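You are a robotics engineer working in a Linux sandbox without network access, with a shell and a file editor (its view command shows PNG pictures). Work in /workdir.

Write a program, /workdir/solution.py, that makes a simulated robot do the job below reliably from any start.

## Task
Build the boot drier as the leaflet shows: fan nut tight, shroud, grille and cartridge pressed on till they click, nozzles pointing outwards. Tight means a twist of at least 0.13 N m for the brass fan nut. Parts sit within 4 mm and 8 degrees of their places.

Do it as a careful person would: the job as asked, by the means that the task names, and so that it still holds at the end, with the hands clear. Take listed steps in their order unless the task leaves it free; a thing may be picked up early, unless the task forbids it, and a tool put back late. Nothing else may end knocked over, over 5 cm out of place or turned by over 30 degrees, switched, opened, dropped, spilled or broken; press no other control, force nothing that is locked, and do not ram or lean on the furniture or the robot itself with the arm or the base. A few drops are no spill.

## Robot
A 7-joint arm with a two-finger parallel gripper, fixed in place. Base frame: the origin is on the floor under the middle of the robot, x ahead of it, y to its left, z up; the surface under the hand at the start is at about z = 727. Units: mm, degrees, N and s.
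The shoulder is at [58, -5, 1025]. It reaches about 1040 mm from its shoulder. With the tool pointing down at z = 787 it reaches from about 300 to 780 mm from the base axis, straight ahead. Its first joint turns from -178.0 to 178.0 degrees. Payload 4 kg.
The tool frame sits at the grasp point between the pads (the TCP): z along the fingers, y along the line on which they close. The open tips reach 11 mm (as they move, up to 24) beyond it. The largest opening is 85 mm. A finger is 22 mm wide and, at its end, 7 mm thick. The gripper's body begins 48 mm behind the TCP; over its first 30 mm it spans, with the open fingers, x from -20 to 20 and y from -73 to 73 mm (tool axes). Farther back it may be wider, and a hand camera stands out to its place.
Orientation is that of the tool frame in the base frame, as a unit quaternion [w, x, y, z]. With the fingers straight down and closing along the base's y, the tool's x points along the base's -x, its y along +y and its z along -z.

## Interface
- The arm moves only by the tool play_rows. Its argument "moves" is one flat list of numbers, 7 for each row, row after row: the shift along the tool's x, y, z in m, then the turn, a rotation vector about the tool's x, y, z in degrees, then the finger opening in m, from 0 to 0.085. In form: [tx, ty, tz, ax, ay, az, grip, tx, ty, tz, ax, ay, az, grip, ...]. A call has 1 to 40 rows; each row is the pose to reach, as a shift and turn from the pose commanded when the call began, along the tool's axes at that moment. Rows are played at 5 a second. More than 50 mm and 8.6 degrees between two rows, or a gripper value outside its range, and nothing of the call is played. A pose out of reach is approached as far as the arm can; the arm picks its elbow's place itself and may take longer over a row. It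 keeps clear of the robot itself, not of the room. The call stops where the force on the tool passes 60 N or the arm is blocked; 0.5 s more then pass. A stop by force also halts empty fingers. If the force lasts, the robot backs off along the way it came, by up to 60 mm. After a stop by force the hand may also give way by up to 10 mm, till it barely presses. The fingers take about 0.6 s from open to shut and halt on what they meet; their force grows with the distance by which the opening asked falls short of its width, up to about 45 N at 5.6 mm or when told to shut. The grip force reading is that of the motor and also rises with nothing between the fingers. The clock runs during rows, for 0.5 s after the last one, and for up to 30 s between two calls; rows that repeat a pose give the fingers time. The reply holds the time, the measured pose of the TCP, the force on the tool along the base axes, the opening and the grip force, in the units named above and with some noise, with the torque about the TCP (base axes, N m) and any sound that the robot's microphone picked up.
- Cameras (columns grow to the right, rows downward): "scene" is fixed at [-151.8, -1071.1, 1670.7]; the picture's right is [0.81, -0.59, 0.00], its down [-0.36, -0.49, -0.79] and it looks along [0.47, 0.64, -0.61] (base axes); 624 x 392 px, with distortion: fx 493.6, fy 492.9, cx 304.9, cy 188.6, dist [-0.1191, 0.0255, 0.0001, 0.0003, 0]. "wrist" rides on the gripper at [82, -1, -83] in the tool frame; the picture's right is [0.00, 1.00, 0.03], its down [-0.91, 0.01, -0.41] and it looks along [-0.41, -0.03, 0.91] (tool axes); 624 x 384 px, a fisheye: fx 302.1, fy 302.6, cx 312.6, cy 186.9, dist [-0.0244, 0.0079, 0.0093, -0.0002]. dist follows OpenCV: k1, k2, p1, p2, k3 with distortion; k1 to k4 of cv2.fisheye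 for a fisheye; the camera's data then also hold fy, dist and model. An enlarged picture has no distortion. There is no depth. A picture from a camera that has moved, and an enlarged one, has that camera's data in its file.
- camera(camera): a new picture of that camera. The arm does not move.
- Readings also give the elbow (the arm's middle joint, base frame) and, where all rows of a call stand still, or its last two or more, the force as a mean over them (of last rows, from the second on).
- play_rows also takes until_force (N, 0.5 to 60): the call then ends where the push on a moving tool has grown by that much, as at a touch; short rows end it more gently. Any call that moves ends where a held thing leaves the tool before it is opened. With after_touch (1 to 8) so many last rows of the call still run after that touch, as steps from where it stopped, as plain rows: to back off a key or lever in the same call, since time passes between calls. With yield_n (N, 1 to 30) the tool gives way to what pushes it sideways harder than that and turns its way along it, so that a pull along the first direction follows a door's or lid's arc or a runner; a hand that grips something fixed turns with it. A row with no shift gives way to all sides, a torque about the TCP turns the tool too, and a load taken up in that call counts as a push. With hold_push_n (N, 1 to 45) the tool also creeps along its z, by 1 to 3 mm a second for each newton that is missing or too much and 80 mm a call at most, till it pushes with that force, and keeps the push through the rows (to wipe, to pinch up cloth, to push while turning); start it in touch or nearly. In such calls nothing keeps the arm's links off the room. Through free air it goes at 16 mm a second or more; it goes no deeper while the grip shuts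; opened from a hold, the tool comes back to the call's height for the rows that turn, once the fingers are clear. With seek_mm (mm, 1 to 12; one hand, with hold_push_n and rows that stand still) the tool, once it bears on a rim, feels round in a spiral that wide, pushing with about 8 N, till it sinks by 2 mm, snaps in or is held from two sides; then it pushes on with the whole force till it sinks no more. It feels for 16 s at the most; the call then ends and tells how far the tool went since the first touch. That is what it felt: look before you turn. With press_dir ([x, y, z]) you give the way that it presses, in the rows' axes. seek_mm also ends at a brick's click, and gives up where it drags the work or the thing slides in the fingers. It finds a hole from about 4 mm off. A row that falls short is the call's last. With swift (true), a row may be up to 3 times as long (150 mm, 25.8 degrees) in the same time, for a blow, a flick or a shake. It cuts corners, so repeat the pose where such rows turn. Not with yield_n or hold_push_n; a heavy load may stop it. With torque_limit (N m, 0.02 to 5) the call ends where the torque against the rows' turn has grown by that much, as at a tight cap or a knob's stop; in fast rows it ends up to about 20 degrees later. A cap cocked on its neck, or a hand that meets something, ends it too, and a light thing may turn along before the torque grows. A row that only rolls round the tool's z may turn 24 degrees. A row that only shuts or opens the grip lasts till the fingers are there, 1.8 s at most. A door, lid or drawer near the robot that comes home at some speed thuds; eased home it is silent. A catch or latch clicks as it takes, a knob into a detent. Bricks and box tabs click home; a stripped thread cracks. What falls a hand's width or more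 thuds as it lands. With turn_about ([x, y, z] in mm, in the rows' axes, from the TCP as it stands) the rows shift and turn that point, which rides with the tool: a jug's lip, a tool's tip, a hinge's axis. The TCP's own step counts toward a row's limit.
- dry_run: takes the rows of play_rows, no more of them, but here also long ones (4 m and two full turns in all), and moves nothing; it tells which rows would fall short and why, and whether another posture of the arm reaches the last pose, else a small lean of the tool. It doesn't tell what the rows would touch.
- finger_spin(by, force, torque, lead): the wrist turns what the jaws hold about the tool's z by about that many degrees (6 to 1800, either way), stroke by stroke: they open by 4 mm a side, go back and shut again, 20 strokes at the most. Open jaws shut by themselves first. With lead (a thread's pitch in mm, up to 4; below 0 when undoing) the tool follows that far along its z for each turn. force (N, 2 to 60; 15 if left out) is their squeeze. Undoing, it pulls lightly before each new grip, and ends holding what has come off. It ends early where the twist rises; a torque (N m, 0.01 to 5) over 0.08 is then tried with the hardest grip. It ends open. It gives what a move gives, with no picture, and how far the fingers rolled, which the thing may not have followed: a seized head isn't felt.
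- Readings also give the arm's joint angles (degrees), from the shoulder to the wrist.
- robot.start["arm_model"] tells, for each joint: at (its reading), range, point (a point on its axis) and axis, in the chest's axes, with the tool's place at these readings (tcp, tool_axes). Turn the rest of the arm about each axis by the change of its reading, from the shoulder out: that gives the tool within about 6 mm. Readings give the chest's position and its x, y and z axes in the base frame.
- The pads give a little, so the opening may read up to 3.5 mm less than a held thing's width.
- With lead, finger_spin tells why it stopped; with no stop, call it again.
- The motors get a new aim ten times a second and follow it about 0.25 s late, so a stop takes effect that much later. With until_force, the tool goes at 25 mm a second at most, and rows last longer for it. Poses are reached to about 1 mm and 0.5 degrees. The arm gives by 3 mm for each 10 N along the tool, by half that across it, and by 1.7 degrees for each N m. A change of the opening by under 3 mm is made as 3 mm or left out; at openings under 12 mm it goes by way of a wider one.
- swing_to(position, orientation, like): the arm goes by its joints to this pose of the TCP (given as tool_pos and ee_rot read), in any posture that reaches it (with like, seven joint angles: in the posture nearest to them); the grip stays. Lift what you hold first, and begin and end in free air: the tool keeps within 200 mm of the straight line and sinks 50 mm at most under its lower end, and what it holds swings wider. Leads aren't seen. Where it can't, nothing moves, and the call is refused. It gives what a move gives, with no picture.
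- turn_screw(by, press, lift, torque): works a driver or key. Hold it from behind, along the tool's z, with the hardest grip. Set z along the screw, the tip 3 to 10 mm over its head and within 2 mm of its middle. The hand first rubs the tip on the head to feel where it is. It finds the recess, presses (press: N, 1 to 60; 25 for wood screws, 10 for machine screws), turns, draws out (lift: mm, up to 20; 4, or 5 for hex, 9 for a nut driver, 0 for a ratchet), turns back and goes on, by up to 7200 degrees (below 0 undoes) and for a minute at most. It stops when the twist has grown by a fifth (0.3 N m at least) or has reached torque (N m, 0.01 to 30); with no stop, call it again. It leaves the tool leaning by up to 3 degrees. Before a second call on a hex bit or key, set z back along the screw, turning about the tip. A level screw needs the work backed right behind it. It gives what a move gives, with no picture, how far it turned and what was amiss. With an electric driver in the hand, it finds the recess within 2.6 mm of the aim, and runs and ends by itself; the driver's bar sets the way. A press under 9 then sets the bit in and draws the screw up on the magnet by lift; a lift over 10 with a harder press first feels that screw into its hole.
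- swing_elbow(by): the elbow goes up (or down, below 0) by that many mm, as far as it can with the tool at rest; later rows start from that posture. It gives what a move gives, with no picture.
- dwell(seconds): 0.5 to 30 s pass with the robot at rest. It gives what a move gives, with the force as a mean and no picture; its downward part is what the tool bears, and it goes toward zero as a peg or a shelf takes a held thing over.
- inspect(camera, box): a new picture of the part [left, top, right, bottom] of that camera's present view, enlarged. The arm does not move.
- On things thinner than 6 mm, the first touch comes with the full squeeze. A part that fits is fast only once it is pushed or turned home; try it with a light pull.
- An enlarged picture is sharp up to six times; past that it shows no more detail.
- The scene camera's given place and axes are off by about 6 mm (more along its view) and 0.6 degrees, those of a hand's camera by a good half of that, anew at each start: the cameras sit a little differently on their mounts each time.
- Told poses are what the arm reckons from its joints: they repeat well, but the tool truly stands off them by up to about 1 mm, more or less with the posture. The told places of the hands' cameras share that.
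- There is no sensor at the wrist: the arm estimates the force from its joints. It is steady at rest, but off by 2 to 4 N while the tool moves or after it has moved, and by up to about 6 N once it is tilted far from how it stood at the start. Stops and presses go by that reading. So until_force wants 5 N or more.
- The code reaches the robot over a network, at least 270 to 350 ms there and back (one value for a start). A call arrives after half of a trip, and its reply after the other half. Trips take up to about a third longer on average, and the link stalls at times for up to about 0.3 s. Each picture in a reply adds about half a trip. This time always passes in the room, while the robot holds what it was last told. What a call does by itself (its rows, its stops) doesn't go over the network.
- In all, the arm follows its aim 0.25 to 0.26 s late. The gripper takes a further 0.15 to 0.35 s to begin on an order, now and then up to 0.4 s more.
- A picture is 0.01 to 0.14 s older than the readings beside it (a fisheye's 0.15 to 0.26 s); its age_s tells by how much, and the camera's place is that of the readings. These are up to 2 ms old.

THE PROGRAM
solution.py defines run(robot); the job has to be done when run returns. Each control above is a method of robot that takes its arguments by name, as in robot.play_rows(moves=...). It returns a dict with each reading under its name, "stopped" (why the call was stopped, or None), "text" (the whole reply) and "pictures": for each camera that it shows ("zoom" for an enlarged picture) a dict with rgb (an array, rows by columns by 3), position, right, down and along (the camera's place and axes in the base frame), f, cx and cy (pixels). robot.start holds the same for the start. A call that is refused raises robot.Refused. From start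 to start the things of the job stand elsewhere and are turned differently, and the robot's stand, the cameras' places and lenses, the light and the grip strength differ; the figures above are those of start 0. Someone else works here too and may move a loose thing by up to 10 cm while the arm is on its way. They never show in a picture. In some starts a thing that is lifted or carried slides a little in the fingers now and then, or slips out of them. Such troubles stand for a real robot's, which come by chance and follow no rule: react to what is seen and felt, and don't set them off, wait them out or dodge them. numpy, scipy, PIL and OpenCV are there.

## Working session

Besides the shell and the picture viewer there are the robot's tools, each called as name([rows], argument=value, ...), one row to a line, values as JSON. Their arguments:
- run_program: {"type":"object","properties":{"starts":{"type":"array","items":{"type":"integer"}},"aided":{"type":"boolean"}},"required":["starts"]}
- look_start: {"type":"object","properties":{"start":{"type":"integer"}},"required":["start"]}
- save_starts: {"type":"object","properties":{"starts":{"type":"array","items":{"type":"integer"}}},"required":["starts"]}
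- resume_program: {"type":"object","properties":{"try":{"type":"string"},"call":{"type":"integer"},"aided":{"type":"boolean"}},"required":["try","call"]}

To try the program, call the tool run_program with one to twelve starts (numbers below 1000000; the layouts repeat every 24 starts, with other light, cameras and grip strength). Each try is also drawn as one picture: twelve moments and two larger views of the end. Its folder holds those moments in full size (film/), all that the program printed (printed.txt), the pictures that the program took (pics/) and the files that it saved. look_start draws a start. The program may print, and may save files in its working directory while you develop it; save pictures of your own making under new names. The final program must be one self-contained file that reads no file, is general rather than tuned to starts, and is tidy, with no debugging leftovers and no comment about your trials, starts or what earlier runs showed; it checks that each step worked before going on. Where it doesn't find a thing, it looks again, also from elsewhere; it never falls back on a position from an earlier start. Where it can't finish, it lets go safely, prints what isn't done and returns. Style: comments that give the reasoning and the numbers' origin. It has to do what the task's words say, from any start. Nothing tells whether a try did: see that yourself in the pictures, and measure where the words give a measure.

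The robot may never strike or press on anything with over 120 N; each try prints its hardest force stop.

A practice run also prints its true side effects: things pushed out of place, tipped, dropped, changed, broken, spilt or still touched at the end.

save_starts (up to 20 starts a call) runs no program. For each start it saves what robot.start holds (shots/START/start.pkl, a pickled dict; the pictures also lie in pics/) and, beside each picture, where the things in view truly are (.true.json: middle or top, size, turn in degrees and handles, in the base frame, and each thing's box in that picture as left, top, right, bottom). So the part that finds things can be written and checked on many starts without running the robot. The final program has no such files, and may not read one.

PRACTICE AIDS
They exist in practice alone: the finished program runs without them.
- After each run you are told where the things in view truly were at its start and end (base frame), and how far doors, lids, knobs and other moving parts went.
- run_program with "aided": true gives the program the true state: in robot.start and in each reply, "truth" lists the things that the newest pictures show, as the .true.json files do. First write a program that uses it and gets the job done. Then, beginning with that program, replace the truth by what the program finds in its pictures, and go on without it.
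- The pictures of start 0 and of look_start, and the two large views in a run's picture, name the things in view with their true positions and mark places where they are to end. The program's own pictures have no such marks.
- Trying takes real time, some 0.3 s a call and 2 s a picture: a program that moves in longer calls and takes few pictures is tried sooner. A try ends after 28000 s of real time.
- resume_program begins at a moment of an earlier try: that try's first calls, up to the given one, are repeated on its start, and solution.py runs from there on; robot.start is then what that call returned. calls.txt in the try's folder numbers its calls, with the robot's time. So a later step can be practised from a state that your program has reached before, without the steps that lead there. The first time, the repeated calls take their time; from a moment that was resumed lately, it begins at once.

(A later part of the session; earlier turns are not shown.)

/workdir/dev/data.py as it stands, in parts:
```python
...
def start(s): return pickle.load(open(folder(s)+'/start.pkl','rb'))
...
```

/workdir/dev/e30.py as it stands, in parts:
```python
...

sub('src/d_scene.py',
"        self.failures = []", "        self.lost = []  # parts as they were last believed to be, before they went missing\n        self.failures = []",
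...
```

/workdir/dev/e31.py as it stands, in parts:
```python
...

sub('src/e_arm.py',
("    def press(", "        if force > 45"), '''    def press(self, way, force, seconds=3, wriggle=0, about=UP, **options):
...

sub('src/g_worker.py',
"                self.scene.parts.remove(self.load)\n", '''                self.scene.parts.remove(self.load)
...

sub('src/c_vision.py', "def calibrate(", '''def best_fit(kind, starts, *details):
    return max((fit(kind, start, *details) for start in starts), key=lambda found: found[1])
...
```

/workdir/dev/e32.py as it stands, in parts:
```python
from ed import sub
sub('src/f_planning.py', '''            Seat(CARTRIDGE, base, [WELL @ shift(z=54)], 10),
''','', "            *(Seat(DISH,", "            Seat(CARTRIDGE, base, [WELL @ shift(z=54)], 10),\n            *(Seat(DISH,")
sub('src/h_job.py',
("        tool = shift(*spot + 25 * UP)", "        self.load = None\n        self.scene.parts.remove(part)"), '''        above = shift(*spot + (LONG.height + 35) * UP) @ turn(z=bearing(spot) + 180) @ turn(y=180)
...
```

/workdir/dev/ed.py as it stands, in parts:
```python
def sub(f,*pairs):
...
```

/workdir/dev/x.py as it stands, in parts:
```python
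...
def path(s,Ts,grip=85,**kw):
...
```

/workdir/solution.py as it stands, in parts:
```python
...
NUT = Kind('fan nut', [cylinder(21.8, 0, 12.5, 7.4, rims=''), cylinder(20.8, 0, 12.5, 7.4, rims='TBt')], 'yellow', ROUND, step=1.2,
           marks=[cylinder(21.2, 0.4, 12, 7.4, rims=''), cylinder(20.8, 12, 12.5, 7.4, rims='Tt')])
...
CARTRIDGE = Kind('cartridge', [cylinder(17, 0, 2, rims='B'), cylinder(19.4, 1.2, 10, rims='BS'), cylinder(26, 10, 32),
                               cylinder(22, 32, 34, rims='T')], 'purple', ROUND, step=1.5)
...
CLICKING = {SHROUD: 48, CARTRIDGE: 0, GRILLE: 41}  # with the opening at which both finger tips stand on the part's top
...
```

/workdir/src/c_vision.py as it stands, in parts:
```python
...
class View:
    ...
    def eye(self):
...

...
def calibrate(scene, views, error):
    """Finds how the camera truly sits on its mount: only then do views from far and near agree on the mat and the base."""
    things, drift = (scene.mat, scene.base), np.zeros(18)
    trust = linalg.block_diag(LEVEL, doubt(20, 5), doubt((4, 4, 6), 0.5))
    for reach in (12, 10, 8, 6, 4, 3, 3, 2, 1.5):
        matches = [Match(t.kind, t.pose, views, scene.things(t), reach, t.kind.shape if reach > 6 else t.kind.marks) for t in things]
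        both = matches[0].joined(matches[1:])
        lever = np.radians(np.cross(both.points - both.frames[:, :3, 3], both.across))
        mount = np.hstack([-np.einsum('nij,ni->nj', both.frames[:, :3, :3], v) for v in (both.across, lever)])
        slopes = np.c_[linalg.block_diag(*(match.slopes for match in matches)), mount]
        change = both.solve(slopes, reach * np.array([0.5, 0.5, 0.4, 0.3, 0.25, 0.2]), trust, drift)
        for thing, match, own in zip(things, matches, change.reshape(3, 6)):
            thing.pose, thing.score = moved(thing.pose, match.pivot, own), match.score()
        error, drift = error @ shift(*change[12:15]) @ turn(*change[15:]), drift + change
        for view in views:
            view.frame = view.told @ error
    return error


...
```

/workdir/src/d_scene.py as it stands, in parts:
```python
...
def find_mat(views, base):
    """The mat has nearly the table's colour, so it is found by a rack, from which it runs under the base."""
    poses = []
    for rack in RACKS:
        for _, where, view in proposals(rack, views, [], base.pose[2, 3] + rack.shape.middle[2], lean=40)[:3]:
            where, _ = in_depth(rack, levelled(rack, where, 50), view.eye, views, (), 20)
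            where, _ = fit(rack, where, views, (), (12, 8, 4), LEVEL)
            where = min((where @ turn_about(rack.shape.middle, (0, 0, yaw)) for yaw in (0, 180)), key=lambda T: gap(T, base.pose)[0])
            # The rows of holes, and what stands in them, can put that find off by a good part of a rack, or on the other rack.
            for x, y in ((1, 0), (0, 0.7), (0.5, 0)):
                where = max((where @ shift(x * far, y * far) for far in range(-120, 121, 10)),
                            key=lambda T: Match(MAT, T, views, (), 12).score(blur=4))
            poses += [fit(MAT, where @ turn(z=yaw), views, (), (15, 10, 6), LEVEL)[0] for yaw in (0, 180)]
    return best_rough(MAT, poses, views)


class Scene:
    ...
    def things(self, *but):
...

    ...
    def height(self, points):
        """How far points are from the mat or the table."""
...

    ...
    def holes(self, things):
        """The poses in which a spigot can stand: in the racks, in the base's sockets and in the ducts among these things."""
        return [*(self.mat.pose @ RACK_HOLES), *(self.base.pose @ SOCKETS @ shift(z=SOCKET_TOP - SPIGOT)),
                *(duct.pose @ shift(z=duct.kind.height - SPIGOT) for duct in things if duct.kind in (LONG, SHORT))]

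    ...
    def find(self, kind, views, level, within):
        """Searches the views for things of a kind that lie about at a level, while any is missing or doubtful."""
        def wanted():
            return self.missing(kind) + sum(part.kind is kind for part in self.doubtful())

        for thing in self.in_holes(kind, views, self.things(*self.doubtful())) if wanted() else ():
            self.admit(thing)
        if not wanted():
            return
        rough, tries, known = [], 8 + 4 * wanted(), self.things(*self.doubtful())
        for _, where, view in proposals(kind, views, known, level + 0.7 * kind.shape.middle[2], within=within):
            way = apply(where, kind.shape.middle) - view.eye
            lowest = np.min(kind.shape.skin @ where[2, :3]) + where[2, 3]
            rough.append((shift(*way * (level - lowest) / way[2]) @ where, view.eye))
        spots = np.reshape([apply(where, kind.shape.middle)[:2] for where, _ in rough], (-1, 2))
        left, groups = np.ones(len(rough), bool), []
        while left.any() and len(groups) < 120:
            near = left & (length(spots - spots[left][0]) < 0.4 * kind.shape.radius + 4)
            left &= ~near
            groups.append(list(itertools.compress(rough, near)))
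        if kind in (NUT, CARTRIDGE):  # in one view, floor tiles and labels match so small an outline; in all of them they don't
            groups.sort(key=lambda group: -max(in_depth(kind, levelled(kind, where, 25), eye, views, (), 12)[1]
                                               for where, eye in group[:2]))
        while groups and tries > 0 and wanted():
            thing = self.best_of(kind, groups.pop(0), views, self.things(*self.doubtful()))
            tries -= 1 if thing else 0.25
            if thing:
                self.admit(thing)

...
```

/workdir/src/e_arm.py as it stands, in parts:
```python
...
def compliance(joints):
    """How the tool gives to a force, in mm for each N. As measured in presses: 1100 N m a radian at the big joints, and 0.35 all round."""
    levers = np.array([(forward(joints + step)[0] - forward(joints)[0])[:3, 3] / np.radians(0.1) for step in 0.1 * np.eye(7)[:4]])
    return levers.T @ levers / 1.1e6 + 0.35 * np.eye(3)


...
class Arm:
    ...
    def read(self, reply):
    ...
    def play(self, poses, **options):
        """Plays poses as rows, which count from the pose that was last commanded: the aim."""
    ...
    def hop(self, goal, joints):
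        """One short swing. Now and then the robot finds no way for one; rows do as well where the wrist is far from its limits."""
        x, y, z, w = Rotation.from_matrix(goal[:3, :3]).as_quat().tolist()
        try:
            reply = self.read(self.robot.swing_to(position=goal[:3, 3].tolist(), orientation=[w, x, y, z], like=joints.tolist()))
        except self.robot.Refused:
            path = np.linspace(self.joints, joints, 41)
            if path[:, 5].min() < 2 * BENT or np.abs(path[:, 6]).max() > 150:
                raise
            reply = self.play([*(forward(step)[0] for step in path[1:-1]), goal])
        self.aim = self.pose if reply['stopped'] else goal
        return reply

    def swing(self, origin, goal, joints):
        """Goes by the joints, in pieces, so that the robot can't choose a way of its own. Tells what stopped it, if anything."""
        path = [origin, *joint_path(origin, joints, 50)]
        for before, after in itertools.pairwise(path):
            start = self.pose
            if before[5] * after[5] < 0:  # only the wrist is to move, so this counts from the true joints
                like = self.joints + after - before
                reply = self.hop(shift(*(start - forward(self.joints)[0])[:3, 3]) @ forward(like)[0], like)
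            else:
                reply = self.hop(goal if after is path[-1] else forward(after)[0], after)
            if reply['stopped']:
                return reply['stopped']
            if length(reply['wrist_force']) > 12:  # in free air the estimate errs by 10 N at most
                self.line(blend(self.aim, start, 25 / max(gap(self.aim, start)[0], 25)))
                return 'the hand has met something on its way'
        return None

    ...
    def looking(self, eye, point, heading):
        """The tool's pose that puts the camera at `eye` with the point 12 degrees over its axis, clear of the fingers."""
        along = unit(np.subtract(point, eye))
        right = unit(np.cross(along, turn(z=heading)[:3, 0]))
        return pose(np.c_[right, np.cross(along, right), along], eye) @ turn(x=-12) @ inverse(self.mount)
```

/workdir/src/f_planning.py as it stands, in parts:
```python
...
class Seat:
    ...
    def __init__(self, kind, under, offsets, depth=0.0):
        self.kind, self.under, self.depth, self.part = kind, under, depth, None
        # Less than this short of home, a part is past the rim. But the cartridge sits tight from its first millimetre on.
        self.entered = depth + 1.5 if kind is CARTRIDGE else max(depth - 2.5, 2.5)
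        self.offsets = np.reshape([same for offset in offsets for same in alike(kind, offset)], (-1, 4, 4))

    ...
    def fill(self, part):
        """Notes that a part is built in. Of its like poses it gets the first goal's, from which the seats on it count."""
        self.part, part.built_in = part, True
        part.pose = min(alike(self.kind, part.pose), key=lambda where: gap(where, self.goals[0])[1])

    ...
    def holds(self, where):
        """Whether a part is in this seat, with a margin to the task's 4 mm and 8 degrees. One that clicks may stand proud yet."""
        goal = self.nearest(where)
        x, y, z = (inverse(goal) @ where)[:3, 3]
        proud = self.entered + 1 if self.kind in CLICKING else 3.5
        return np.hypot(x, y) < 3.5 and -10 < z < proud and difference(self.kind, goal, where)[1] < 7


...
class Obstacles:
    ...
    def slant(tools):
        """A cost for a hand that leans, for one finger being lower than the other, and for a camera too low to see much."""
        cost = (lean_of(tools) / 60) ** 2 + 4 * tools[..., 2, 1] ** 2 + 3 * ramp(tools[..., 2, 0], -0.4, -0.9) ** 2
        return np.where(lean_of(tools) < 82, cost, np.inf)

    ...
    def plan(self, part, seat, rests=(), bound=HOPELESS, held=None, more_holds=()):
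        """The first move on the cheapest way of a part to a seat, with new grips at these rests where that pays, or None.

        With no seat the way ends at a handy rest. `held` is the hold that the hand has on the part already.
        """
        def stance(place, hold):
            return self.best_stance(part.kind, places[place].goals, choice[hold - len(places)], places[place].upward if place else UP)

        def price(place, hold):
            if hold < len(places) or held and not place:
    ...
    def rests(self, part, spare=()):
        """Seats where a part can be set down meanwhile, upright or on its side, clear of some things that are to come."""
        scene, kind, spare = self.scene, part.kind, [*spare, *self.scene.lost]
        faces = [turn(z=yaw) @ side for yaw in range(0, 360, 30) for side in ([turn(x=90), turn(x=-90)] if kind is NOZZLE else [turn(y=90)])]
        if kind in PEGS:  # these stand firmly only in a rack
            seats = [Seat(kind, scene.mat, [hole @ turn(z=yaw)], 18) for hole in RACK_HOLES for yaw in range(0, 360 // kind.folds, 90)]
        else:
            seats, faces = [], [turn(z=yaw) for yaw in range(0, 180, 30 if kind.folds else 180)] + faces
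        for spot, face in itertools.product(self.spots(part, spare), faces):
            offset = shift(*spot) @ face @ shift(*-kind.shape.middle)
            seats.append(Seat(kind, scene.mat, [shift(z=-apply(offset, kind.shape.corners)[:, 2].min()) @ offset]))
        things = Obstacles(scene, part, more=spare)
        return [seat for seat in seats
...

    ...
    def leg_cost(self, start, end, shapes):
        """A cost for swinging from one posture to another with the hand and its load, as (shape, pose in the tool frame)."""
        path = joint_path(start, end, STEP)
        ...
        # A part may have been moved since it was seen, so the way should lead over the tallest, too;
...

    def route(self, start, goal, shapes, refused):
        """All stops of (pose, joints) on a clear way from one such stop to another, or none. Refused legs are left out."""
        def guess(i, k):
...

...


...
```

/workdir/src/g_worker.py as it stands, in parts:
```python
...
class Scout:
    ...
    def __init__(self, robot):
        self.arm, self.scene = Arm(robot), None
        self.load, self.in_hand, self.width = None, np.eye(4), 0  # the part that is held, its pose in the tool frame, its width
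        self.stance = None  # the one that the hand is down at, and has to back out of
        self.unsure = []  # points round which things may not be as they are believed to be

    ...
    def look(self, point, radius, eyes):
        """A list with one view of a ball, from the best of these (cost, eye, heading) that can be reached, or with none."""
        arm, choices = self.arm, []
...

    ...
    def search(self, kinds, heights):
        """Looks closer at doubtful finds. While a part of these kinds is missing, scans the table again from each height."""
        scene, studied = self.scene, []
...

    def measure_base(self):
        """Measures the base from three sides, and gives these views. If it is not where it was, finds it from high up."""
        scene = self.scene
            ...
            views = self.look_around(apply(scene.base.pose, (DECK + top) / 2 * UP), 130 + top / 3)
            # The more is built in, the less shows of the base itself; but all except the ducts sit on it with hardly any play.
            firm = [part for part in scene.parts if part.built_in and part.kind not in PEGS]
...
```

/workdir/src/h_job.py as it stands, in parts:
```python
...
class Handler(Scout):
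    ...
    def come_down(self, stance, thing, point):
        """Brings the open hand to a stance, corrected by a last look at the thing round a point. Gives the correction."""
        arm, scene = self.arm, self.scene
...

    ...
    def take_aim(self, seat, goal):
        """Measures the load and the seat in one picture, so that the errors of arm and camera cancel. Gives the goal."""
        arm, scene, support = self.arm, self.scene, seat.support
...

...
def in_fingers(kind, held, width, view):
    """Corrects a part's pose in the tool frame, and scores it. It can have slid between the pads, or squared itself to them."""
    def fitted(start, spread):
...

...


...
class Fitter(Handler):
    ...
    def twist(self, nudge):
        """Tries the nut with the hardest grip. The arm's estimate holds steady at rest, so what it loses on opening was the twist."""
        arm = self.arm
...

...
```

View /workdir/runs/030_start186/film/11_3000s.png

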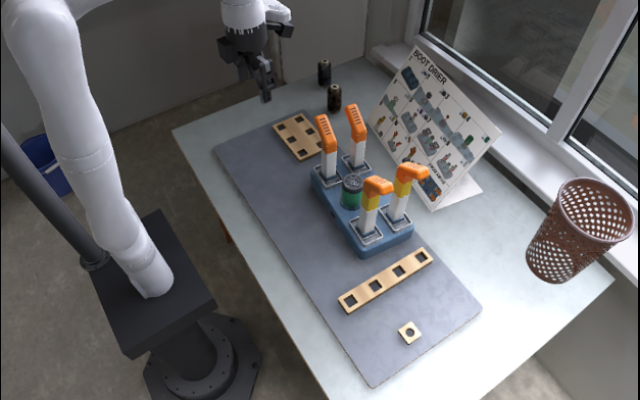

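```bash
cd /workdir && cp solution.py old/final_a.py && cat > dev/tt.py <<'EOF'
import sys; sys.path.insert(0,'dev')
from ed import sub
sub('src/c_vision.py',
 "Finds how the camera truly sits on its mount: only then do views from far and near agree on the mat and the base.",
 "Finds how the camera truly sits on its mount: only then do far and near views agree on the mat and the base.")
sub('src/d_scene.py',
 "# The rows of holes, and what stands in them, can put that find off by a good part of a rack, or on the other rack.",
 "# The holes, and what stands in them, can put that find off by much of a rack, or on the other rack.",
 "The poses in which a spigot can stand: in the racks, in the base's sockets and in the ducts among these things.",
 "The poses in which a spigot can stand: in the racks, the base's sockets and the ducts among these things.",
 "        if kind in (NUT, CARTRIDGE):  # in one view, floor tiles and labels match so small an outline; in all of them they don't\n",
 "        # In one view, floor tiles and labels match the smallest outlines; in all views together they don't.\n        if kind in (NUT, CARTRIDGE):\n")
sub('src/e_arm.py',
 '"""How the tool gives to a force, in mm for each N. As measured in presses: 1100 N m a radian at the big joints, and 0.35 all round."""',
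 '"""How the tool gives to a force, in mm for each N.\n\n    The arm\'s measured stiffness is 1100 N m a radian at the big joints; the rest gives 0.35 mm for each N all round.\n    """',
 '"""One short swing. Now and then the robot finds no way for one; rows do as well where the wrist is far from its limits."""',
 '"""One short swing. If the robot finds no way for it, rows do as well where the wrist is far from its limits."""',
 "Goes by the joints, in pieces, so that the robot can't choose a way of its own. Tells what stopped it, if anything.",
 "Goes by the joints, in pieces, so that the robot can't choose a way of its own. Tells what stopped it.",
 "The tool's pose that puts the camera at `eye` with the point 12 degrees over its axis, clear of the fingers.",
 "The tool's pose with the camera at `eye` and the point 12 degrees over its axis, clear of the fingers.")
sub('src/f_planning.py',
 "# Less than this short of home, a part is past the rim. But the cartridge sits tight from its first millimetre on.",
 "# Less than this short of home, a part is past the rim. But the cartridge is tight from its first millimetre.",
 "Notes that a part is built in. Of its like poses it gets the first goal's, from which the seats on it count.",
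 "Notes that a part is built in. Of its like poses it gets the first goal's, from which seats on it count.",
 '"""Whether a part is in this seat, with a margin to the task\'s 4 mm and 8 degrees. One that clicks may stand proud yet."""',
 '"""Whether a part is in this seat, with a margin to the task\'s 4 mm and 8 degrees."""',
 "        proud = self.entered + 1 if self.kind in CLICKING else 3.5\n",
 "        proud = self.entered + 1 if self.kind in CLICKING else 3.5  # one that clicks is yet to be pressed home\n",
 "The first move on the cheapest way of a part to a seat, with new grips at these rests where that pays, or None.",
 "The first move on a part's cheapest way to a seat, with new grips at these rests where that pays, or None.",
 "A cost for a hand that leans, for one finger being lower than the other, and for a camera too low to see much.",
 "A cost for a hand that leans, one finger lower than the other, and a camera too low to see much.",
 "A cost for swinging from one posture to another with the hand and its load, as (shape, pose in the tool frame).",
 "A cost for a swing between two postures with the hand and its load, each (shape, pose in the tool frame).",
 "Seats where a part can be set down meanwhile, upright or on its side, clear of some things that are to come.",
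 "Seats where a part can be set down meanwhile, upright or on its side, clear of some things to come.",
 "All stops of (pose, joints) on a clear way from one such stop to another, or none. Refused legs are left out.",
 "All stops of (pose, joints) on a clear way between two such stops, or none. Refused legs are left out.")
sub('src/g_worker.py',
 "        self.load, self.in_hand, self.width = None, np.eye(4), 0  # the part that is held, its pose in the tool frame, its width\n",
 "        # The part that is held, its pose in the tool frame, and its width between the pads.\n        self.load, self.in_hand, self.width = None, np.eye(4), 0\n",
 "A list with one view of a ball, from the best of these (cost, eye, heading) that can be reached, or with none.",
 "A list with a view of a ball, from the best of these (cost, eye, heading) within reach, or with none.",
 "Looks closer at doubtful finds. While a part of these kinds is missing, scans the table again from each height.",
 "Looks closer at doubtful finds. While a part of these kinds is missing, scans again from each height.",
 "Measures the base from three sides, and gives these views. If it is not where it was, finds it from high up.",
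 "Measures the base from three sides, and gives these views. If it has gone, finds it from high up.",
 "# The more is built in, the less shows of the base itself; but all except the ducts sit on it with hardly any play.",
 "# The more is built in, the less shows of the base; but all except the ducts sit on it with hardly any play.")
sub('src/h_job.py',
 "Brings the open hand to a stance, corrected by a last look at the thing round a point. Gives the correction.",
 "Brings the open hand to a stance, corrected by a last look at the thing. Gives the correction.",
 "Measures the load and the seat in one picture, so that the errors of arm and camera cancel. Gives the goal.",
 "Measures load and seat in one picture, so that the errors of arm and camera cancel. Gives the goal.",
 "Corrects a part's pose in the tool frame, and scores it. It can have slid between the pads, or squared itself to them.",
 "Corrects and scores a part's pose in the tool frame: it can slide between the pads, or square itself to them.",
 '"""Tries the nut with the hardest grip. The arm\'s estimate holds steady at rest, so what it loses on opening was the twist."""',
 '"""Tries the nut with the hardest grip, and gives the twist that it bore.\n\n        The arm\'s estimate holds steady at rest, so what it loses on opening was the twist.\n        """')
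EOF
python dev/tt.py
cat > dev/wrap.py <<'EOF'
import glob, io, tokenize
LIM = 120
def wrap_once(text):
    lines = text.split('\n')
    toks = list(tokenize.generate_tokens(io.StringIO(text).readline))
    for n, line in enumerate(lines, 1):
        if len(line) <= LIM or line.strip().startswith('DBG(') or line in SKIP: continue
        stack, cands, prev = [], [], None
        for t in toks:
            if t.start[0] == n and stack and prev.end[0] == n:
                col = t.start[1]; kind = None
                if t.string == 'for': kind = 0
                elif prev.string == ',' and not infor[-1]: kind = 1
                elif t.string in ('if', 'else', 'or', 'and'): kind = 1.5
                elif t.string in ('+', '-', '<', '>') and line[col - 1] == ' ' and line[col + 1] == ' ': kind = 2
                elif t.string in ('@', '*', '/') and line[col - 1] == ' ' and line[col + 1] == ' ': kind = 3
                if kind is not None:
                    a, b = line[:col].rstrip(), ' ' * (stack[-1] + 1) + line[col:]
                    if len(a) <= LIM and len(b) <= LIM:
                        cands.append((len(stack) * 4 + kind - len(a) / 200, a, b))
            if t.type == tokenize.OP and t.string in '([{': 
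                if not stack: infor = []
                stack.append(t.start[1]); infor.append(False)
            elif t.type == tokenize.OP and t.string in ')]}': stack.pop(); infor.pop()
            elif stack and t.string in ('for', 'lambda'): infor[-1] = True
            elif stack and t.string in ('in', ':'): infor[-1] = False
            prev = t
        if not cands:
            print('CANNOT', line); SKIP.add(line); continue
        _, a, b = min(cands); print(a + '\n' + b + '\n')
        lines[n - 1:n] = [a, b]
        return '\n'.join(lines)
SKIP = set()
import sys
for f in sorted(glob.glob('src/*.py')):
    text = open(f).read()
    while (new := wrap_once(text)): text = new
    if len(sys.argv) > 1: open(f, 'w').write(text)
EOF
python dev/wrap.py
```

```text
ROTOR = Kind('fan rotor', [cylinder(48, 0, 14, rims='TBS'), cylinder(18, 14, 26, 8.6, rims='TSt')], 'dark', ROUND,
             step=2)

NUT = Kind('fan nut', [cylinder(21.8, 0, 12.5, 7.4, rims=''), cylinder(20.8, 0, 12.5, 7.4, rims='TBt')], 'yellow',
           ROUND, step=1.2,

        return distance < 2 * radius or np.all(np.abs(self.project(point) - self.size / 2) < self.size / 2
                                               + radius * self.f / distance)

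                suits = np.maximum(suits,
                                   0.9 * ramp(channel / max(np.percentile(channel[::3, ::3], 99.8), 200), 0.93, 0.97))

        inside, outside = np.where((beside > inset)[:, None], (suits[:, 4:], suits[:, :-4]),
                                   (suits[:, :-4], suits[:, 4:]))

CANNOT         self.points, self.across, self.outer, self.pixel, self.frames, self.offsets, self.weights, self.pulls = self.columns
            Match(thing.kind, thing.pose, views, [Thing(kind, where), *others, *set(group) - {thing}], reach)
                                                                                  for thing in group)

        matches = [Match(t.kind, t.pose, views, scene.things(t), reach, t.kind.shape if reach > 6 else t.kind.marks)
                   for t in things]

            cv2.polylines(explained, np.round(view.project(np.stack([p - 2 * t, p + 2 * t], 1))).astype(np.int32),
                          False, 1)

            where = min((where @ turn_about(rack.shape.middle, (0, 0, yaw)) for yaw in (0, 180)),
                        key=lambda T: gap(T, base.pose)[0])

        stack = [other for other in self.parts if part.built_in and other.built_in
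                 and length((other.pose - part.pose)[:2, 3]) < 20]

                part.score = (score - 0.1 * (1 - self.footing(part, others))) * (part.score > SURE
                                                                                 or credit(part, views, others))

        _, labels, facts, _ = cv2.connectedComponentsWithStats(1 - cv2.dilate(fences, None, iterations=4),
                                                               connectivity=4)

        cv2.fillConvexPoly(beyond, cv2.convexHull(((corners - MAP_CORNER[:2]) / MAP_CELL[:2]).round().astype(np.int32)),
                           0)

    levers = np.array([(forward(joints + step)[0] - forward(joints)[0])[:3, 3] / np.radians(0.1)
                       for step in 0.1 * np.eye(7)[:4]])

    q1, q2 = np.degrees([np.arctan2(ahead * elbow[:, 1], ahead * elbow[:, 0]),
                         ahead * np.arccos(elbow[:, 2] / UPPER_ARM)])

            self.aim = blend(self.aim, poses[-1],
                             np.clip((self.pose - self.aim)[:3, 3] @ way / (way @ way + 1e-9), 0, 1))

        own_way, angles = (way @ self.aim[:3, :3]).round(4).tolist(), wriggle * np.sin(np.linspace(0, 2 * np.pi,
                                                                                                   5 * seconds))

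        self.play([shift(*aside * (LIGHT - pushed) * min(i / 4, 1)) @ self.aim for i in range(1, 13)],
                  hold_push_n=LIGHT, press_dir=own_way)

            reply = self.read(self.robot.swing_to(position=goal[:3, 3].tolist(), orientation=[w, x, y, z],
                                                  like=joints.tolist()))

        return View(reply['pictures']['zoom'], self.mount_error, self.white,
                    Thing(hand(round(self.opening)), self.pose))

DETOURS = [(30, 0, 0), (70, 0, 0), (130, 0, 0), (120, 60, 0), (200, 40, 0), (200, 130, 0), (280, 90, 0), (280, 220, 0),
           (50, 120, 0),

           *((rise, inward, side * aside) for rise, inward, aside in ((30, 0, 90), (130, 30, 130), (260, 90, 130))
             for side in (1, -1))]

    SHROUD: [Grip(shift(z=54), 58, (12, 6), 0), Grip(shift(z=34), 58, (8, 3), 1),
             *grips(shift(0, 27.7, 60), 3, (6,), 3),

             *(grip for y in (-6, 6) for z in (27, 31, 34)
               for grip in grips(shift(0, y, z) @ turn(z=90), 32, (6, 2, -1), 0.5)),

                found.append(Hold(grip.cost + (grip.depths[0] - depth) / 8 + tightness(kind, tool, grip.width), tool,
                                  grip.width))

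        nozzles.append(Seat(NOZZLE, top, [shift(z=top.kind.height - SPIGOT) @ turn(z=0 if top is seat else 180)],
                            SPIGOT))

        play = max(itertools.takewhile(lambda play: room_if_open(hand(min(round(width + 3.5 * play), 96)).tips, tool)
                                       > 1,

            if best or any(room_if_open(hand(opening).shape, blend(tool, aside, share)) < 1.5
                           for share in (0.15, 0.3, 0.6, 1)):

            costs += [awkwardness(postures(tool)).min(initial=np.inf) if cost < np.inf else 0
                      for tool, cost in zip(tools, costs)]

            return self.best_stance(part.kind, places[place].goals, choice[hold - len(places)],
                                    places[place].upward if place else UP)

            return stance(place, hold).cost + halves[hold - len(places)] + tolls[place] if stance(place,
                                                                                                  hold) else np.inf

            return gap(rest.place, part.pose)[0] / 800 + 1.5 * rolls + sum(gap(rest.place, old)[0] < 20
                                                                           for old in part.places)

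        return 0.1 + ((length(where[:2, 3]) - 560) / 140) ** 2 + 3 * ramp(self.scene.base.distance(where[:3, 3]), 130,
                                                                          30) ** 2

        arcs = [arc for arc in arcs if all(arc)
                and np.abs(np.diff([stance.joints for stance in arc], axis=0)).max() < 2 * BENT]

        faces = [turn(z=yaw) @ side for yaw in range(0, 360, 30)
                 for side in ([turn(x=90), turn(x=-90)] if kind is NOZZLE else [turn(y=90)])]

            seats = [Seat(kind, scene.mat, [hole @ turn(z=yaw)], 18) for hole in RACK_HOLES
                     for yaw in range(0, 360 // kind.folds, 90)]

                if all(things.room(kind.shape, shift(z=seat.depth + height) @ seat.place) > 4
                       for height in (5, 25, 45))]

        cost = 0.5 + np.sum(length(np.diff([forward(joints)[0][:3, 3] for joints in path],
                                           axis=0))) / 1000 + len(path) / 200

                cost += (np.inf if room < 1
                         else 0) + 3 * ramp(room, AMPLE, 0) ** 3 + 0.2 * low + self.intrusion(shape, tool @ offset) / 3

        _, way = cheapest_way(guesses, lambda i, k: self.leg_cost(stops[i][1], stops[k][1], shapes), 200,
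                              10 * len(shapes))

        return obstacles.plan(part, None, Obstacles(scene, part).rests(part, spare), bound,
                              more_holds=more_holds(part.kind))

    loose, pegs = [part for part in scene.parts if not part.built_in], [part
                                                                        for part in scene.parts if part.kind in PEGS]

                hands = [Thing(hand(wish.pick.opening), tool)
                         for tool in (wish.pick.tool, wish.pick.aside, wish.pick.above)]

                in_the_way = {scene.topmost(other)
                              for other in movable if min(h.distance(other.skin).min() for h in hands) < 6}

        shapes = [(hand(round(arm.opening)).shape, np.eye(4))] + ([(self.load.kind.shape, self.in_hand)] if self.load
                                                                  else [])

            if tries and (not obstacles
                          or obstacles.crowding(hand(85).shape, tool, 15) + obstacles.forearm_crowding(joints) < 1):

                 apply(shift(*point) @ turn(z=bearing(point) + side + aside) @ turn(y=lean - steeper),
                       (200 + radius + farther) * UP),

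        for places in ([(630, -200), (630, 20), (630, 240)], [(500, 450), (760, 0), (500, -450)],
                       [(450, -150), (450, 150)]):

            riders, others = [(part.kind, inverse(scene.base.pose) @ part.pose)
                              for part in firm], set(scene.parts) - set(firm)

            starts = scene.base.pose, fit(BASE, scene.base.pose, views, others, (14, 10, 7, 4), doubt(10, 4), None,
                                          riders)[0]

        held = shift(y=-apply(held, pinch(width))[1]) @ turn_about(pinch(width),
                                                                   aligning(held[:3, 1], (0, 1, 0))) @ held

            self.arm.press(-where[:3, 2], [15], seconds=4, wriggle=12 if self.load.kind.folds == ROUND else 1.5,
                           about=where[:3, 3])

                where, score = fit(support.kind, support.pose, [view], others, reaches, standing(support),
                                   support.kind.marks)

        slides = [((x, 0, z), (0, angle, 0)) for x in range(-20, 21, 5) for z in range(-15, 31, 5)
                  for angle in range(-77, 78, 7)

            stopped = arm.play([turned(angle) @ start for angle in np.linspace(0, STROKE, 13)[1:]],
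                               torque_limit=0.3)['stopped']

            if (stopped or done > (THREAD - 1) * 360) and any(self.twist(turned(angle)) > TIGHT
                                                              for angle in (1.2, 2.4)):

            hold = shift(z=part.kind.height + seat.depth + 3) @ turn(y=180 + lean) @ shift(min(lean, 10), 0,
                                                                                           -finger_reach(opening))

        if self.scene and not any(self.hover((430, y, self.scene.level + z)) for z in (440, 390)
                                  for y in (0, 200, -200)):
```

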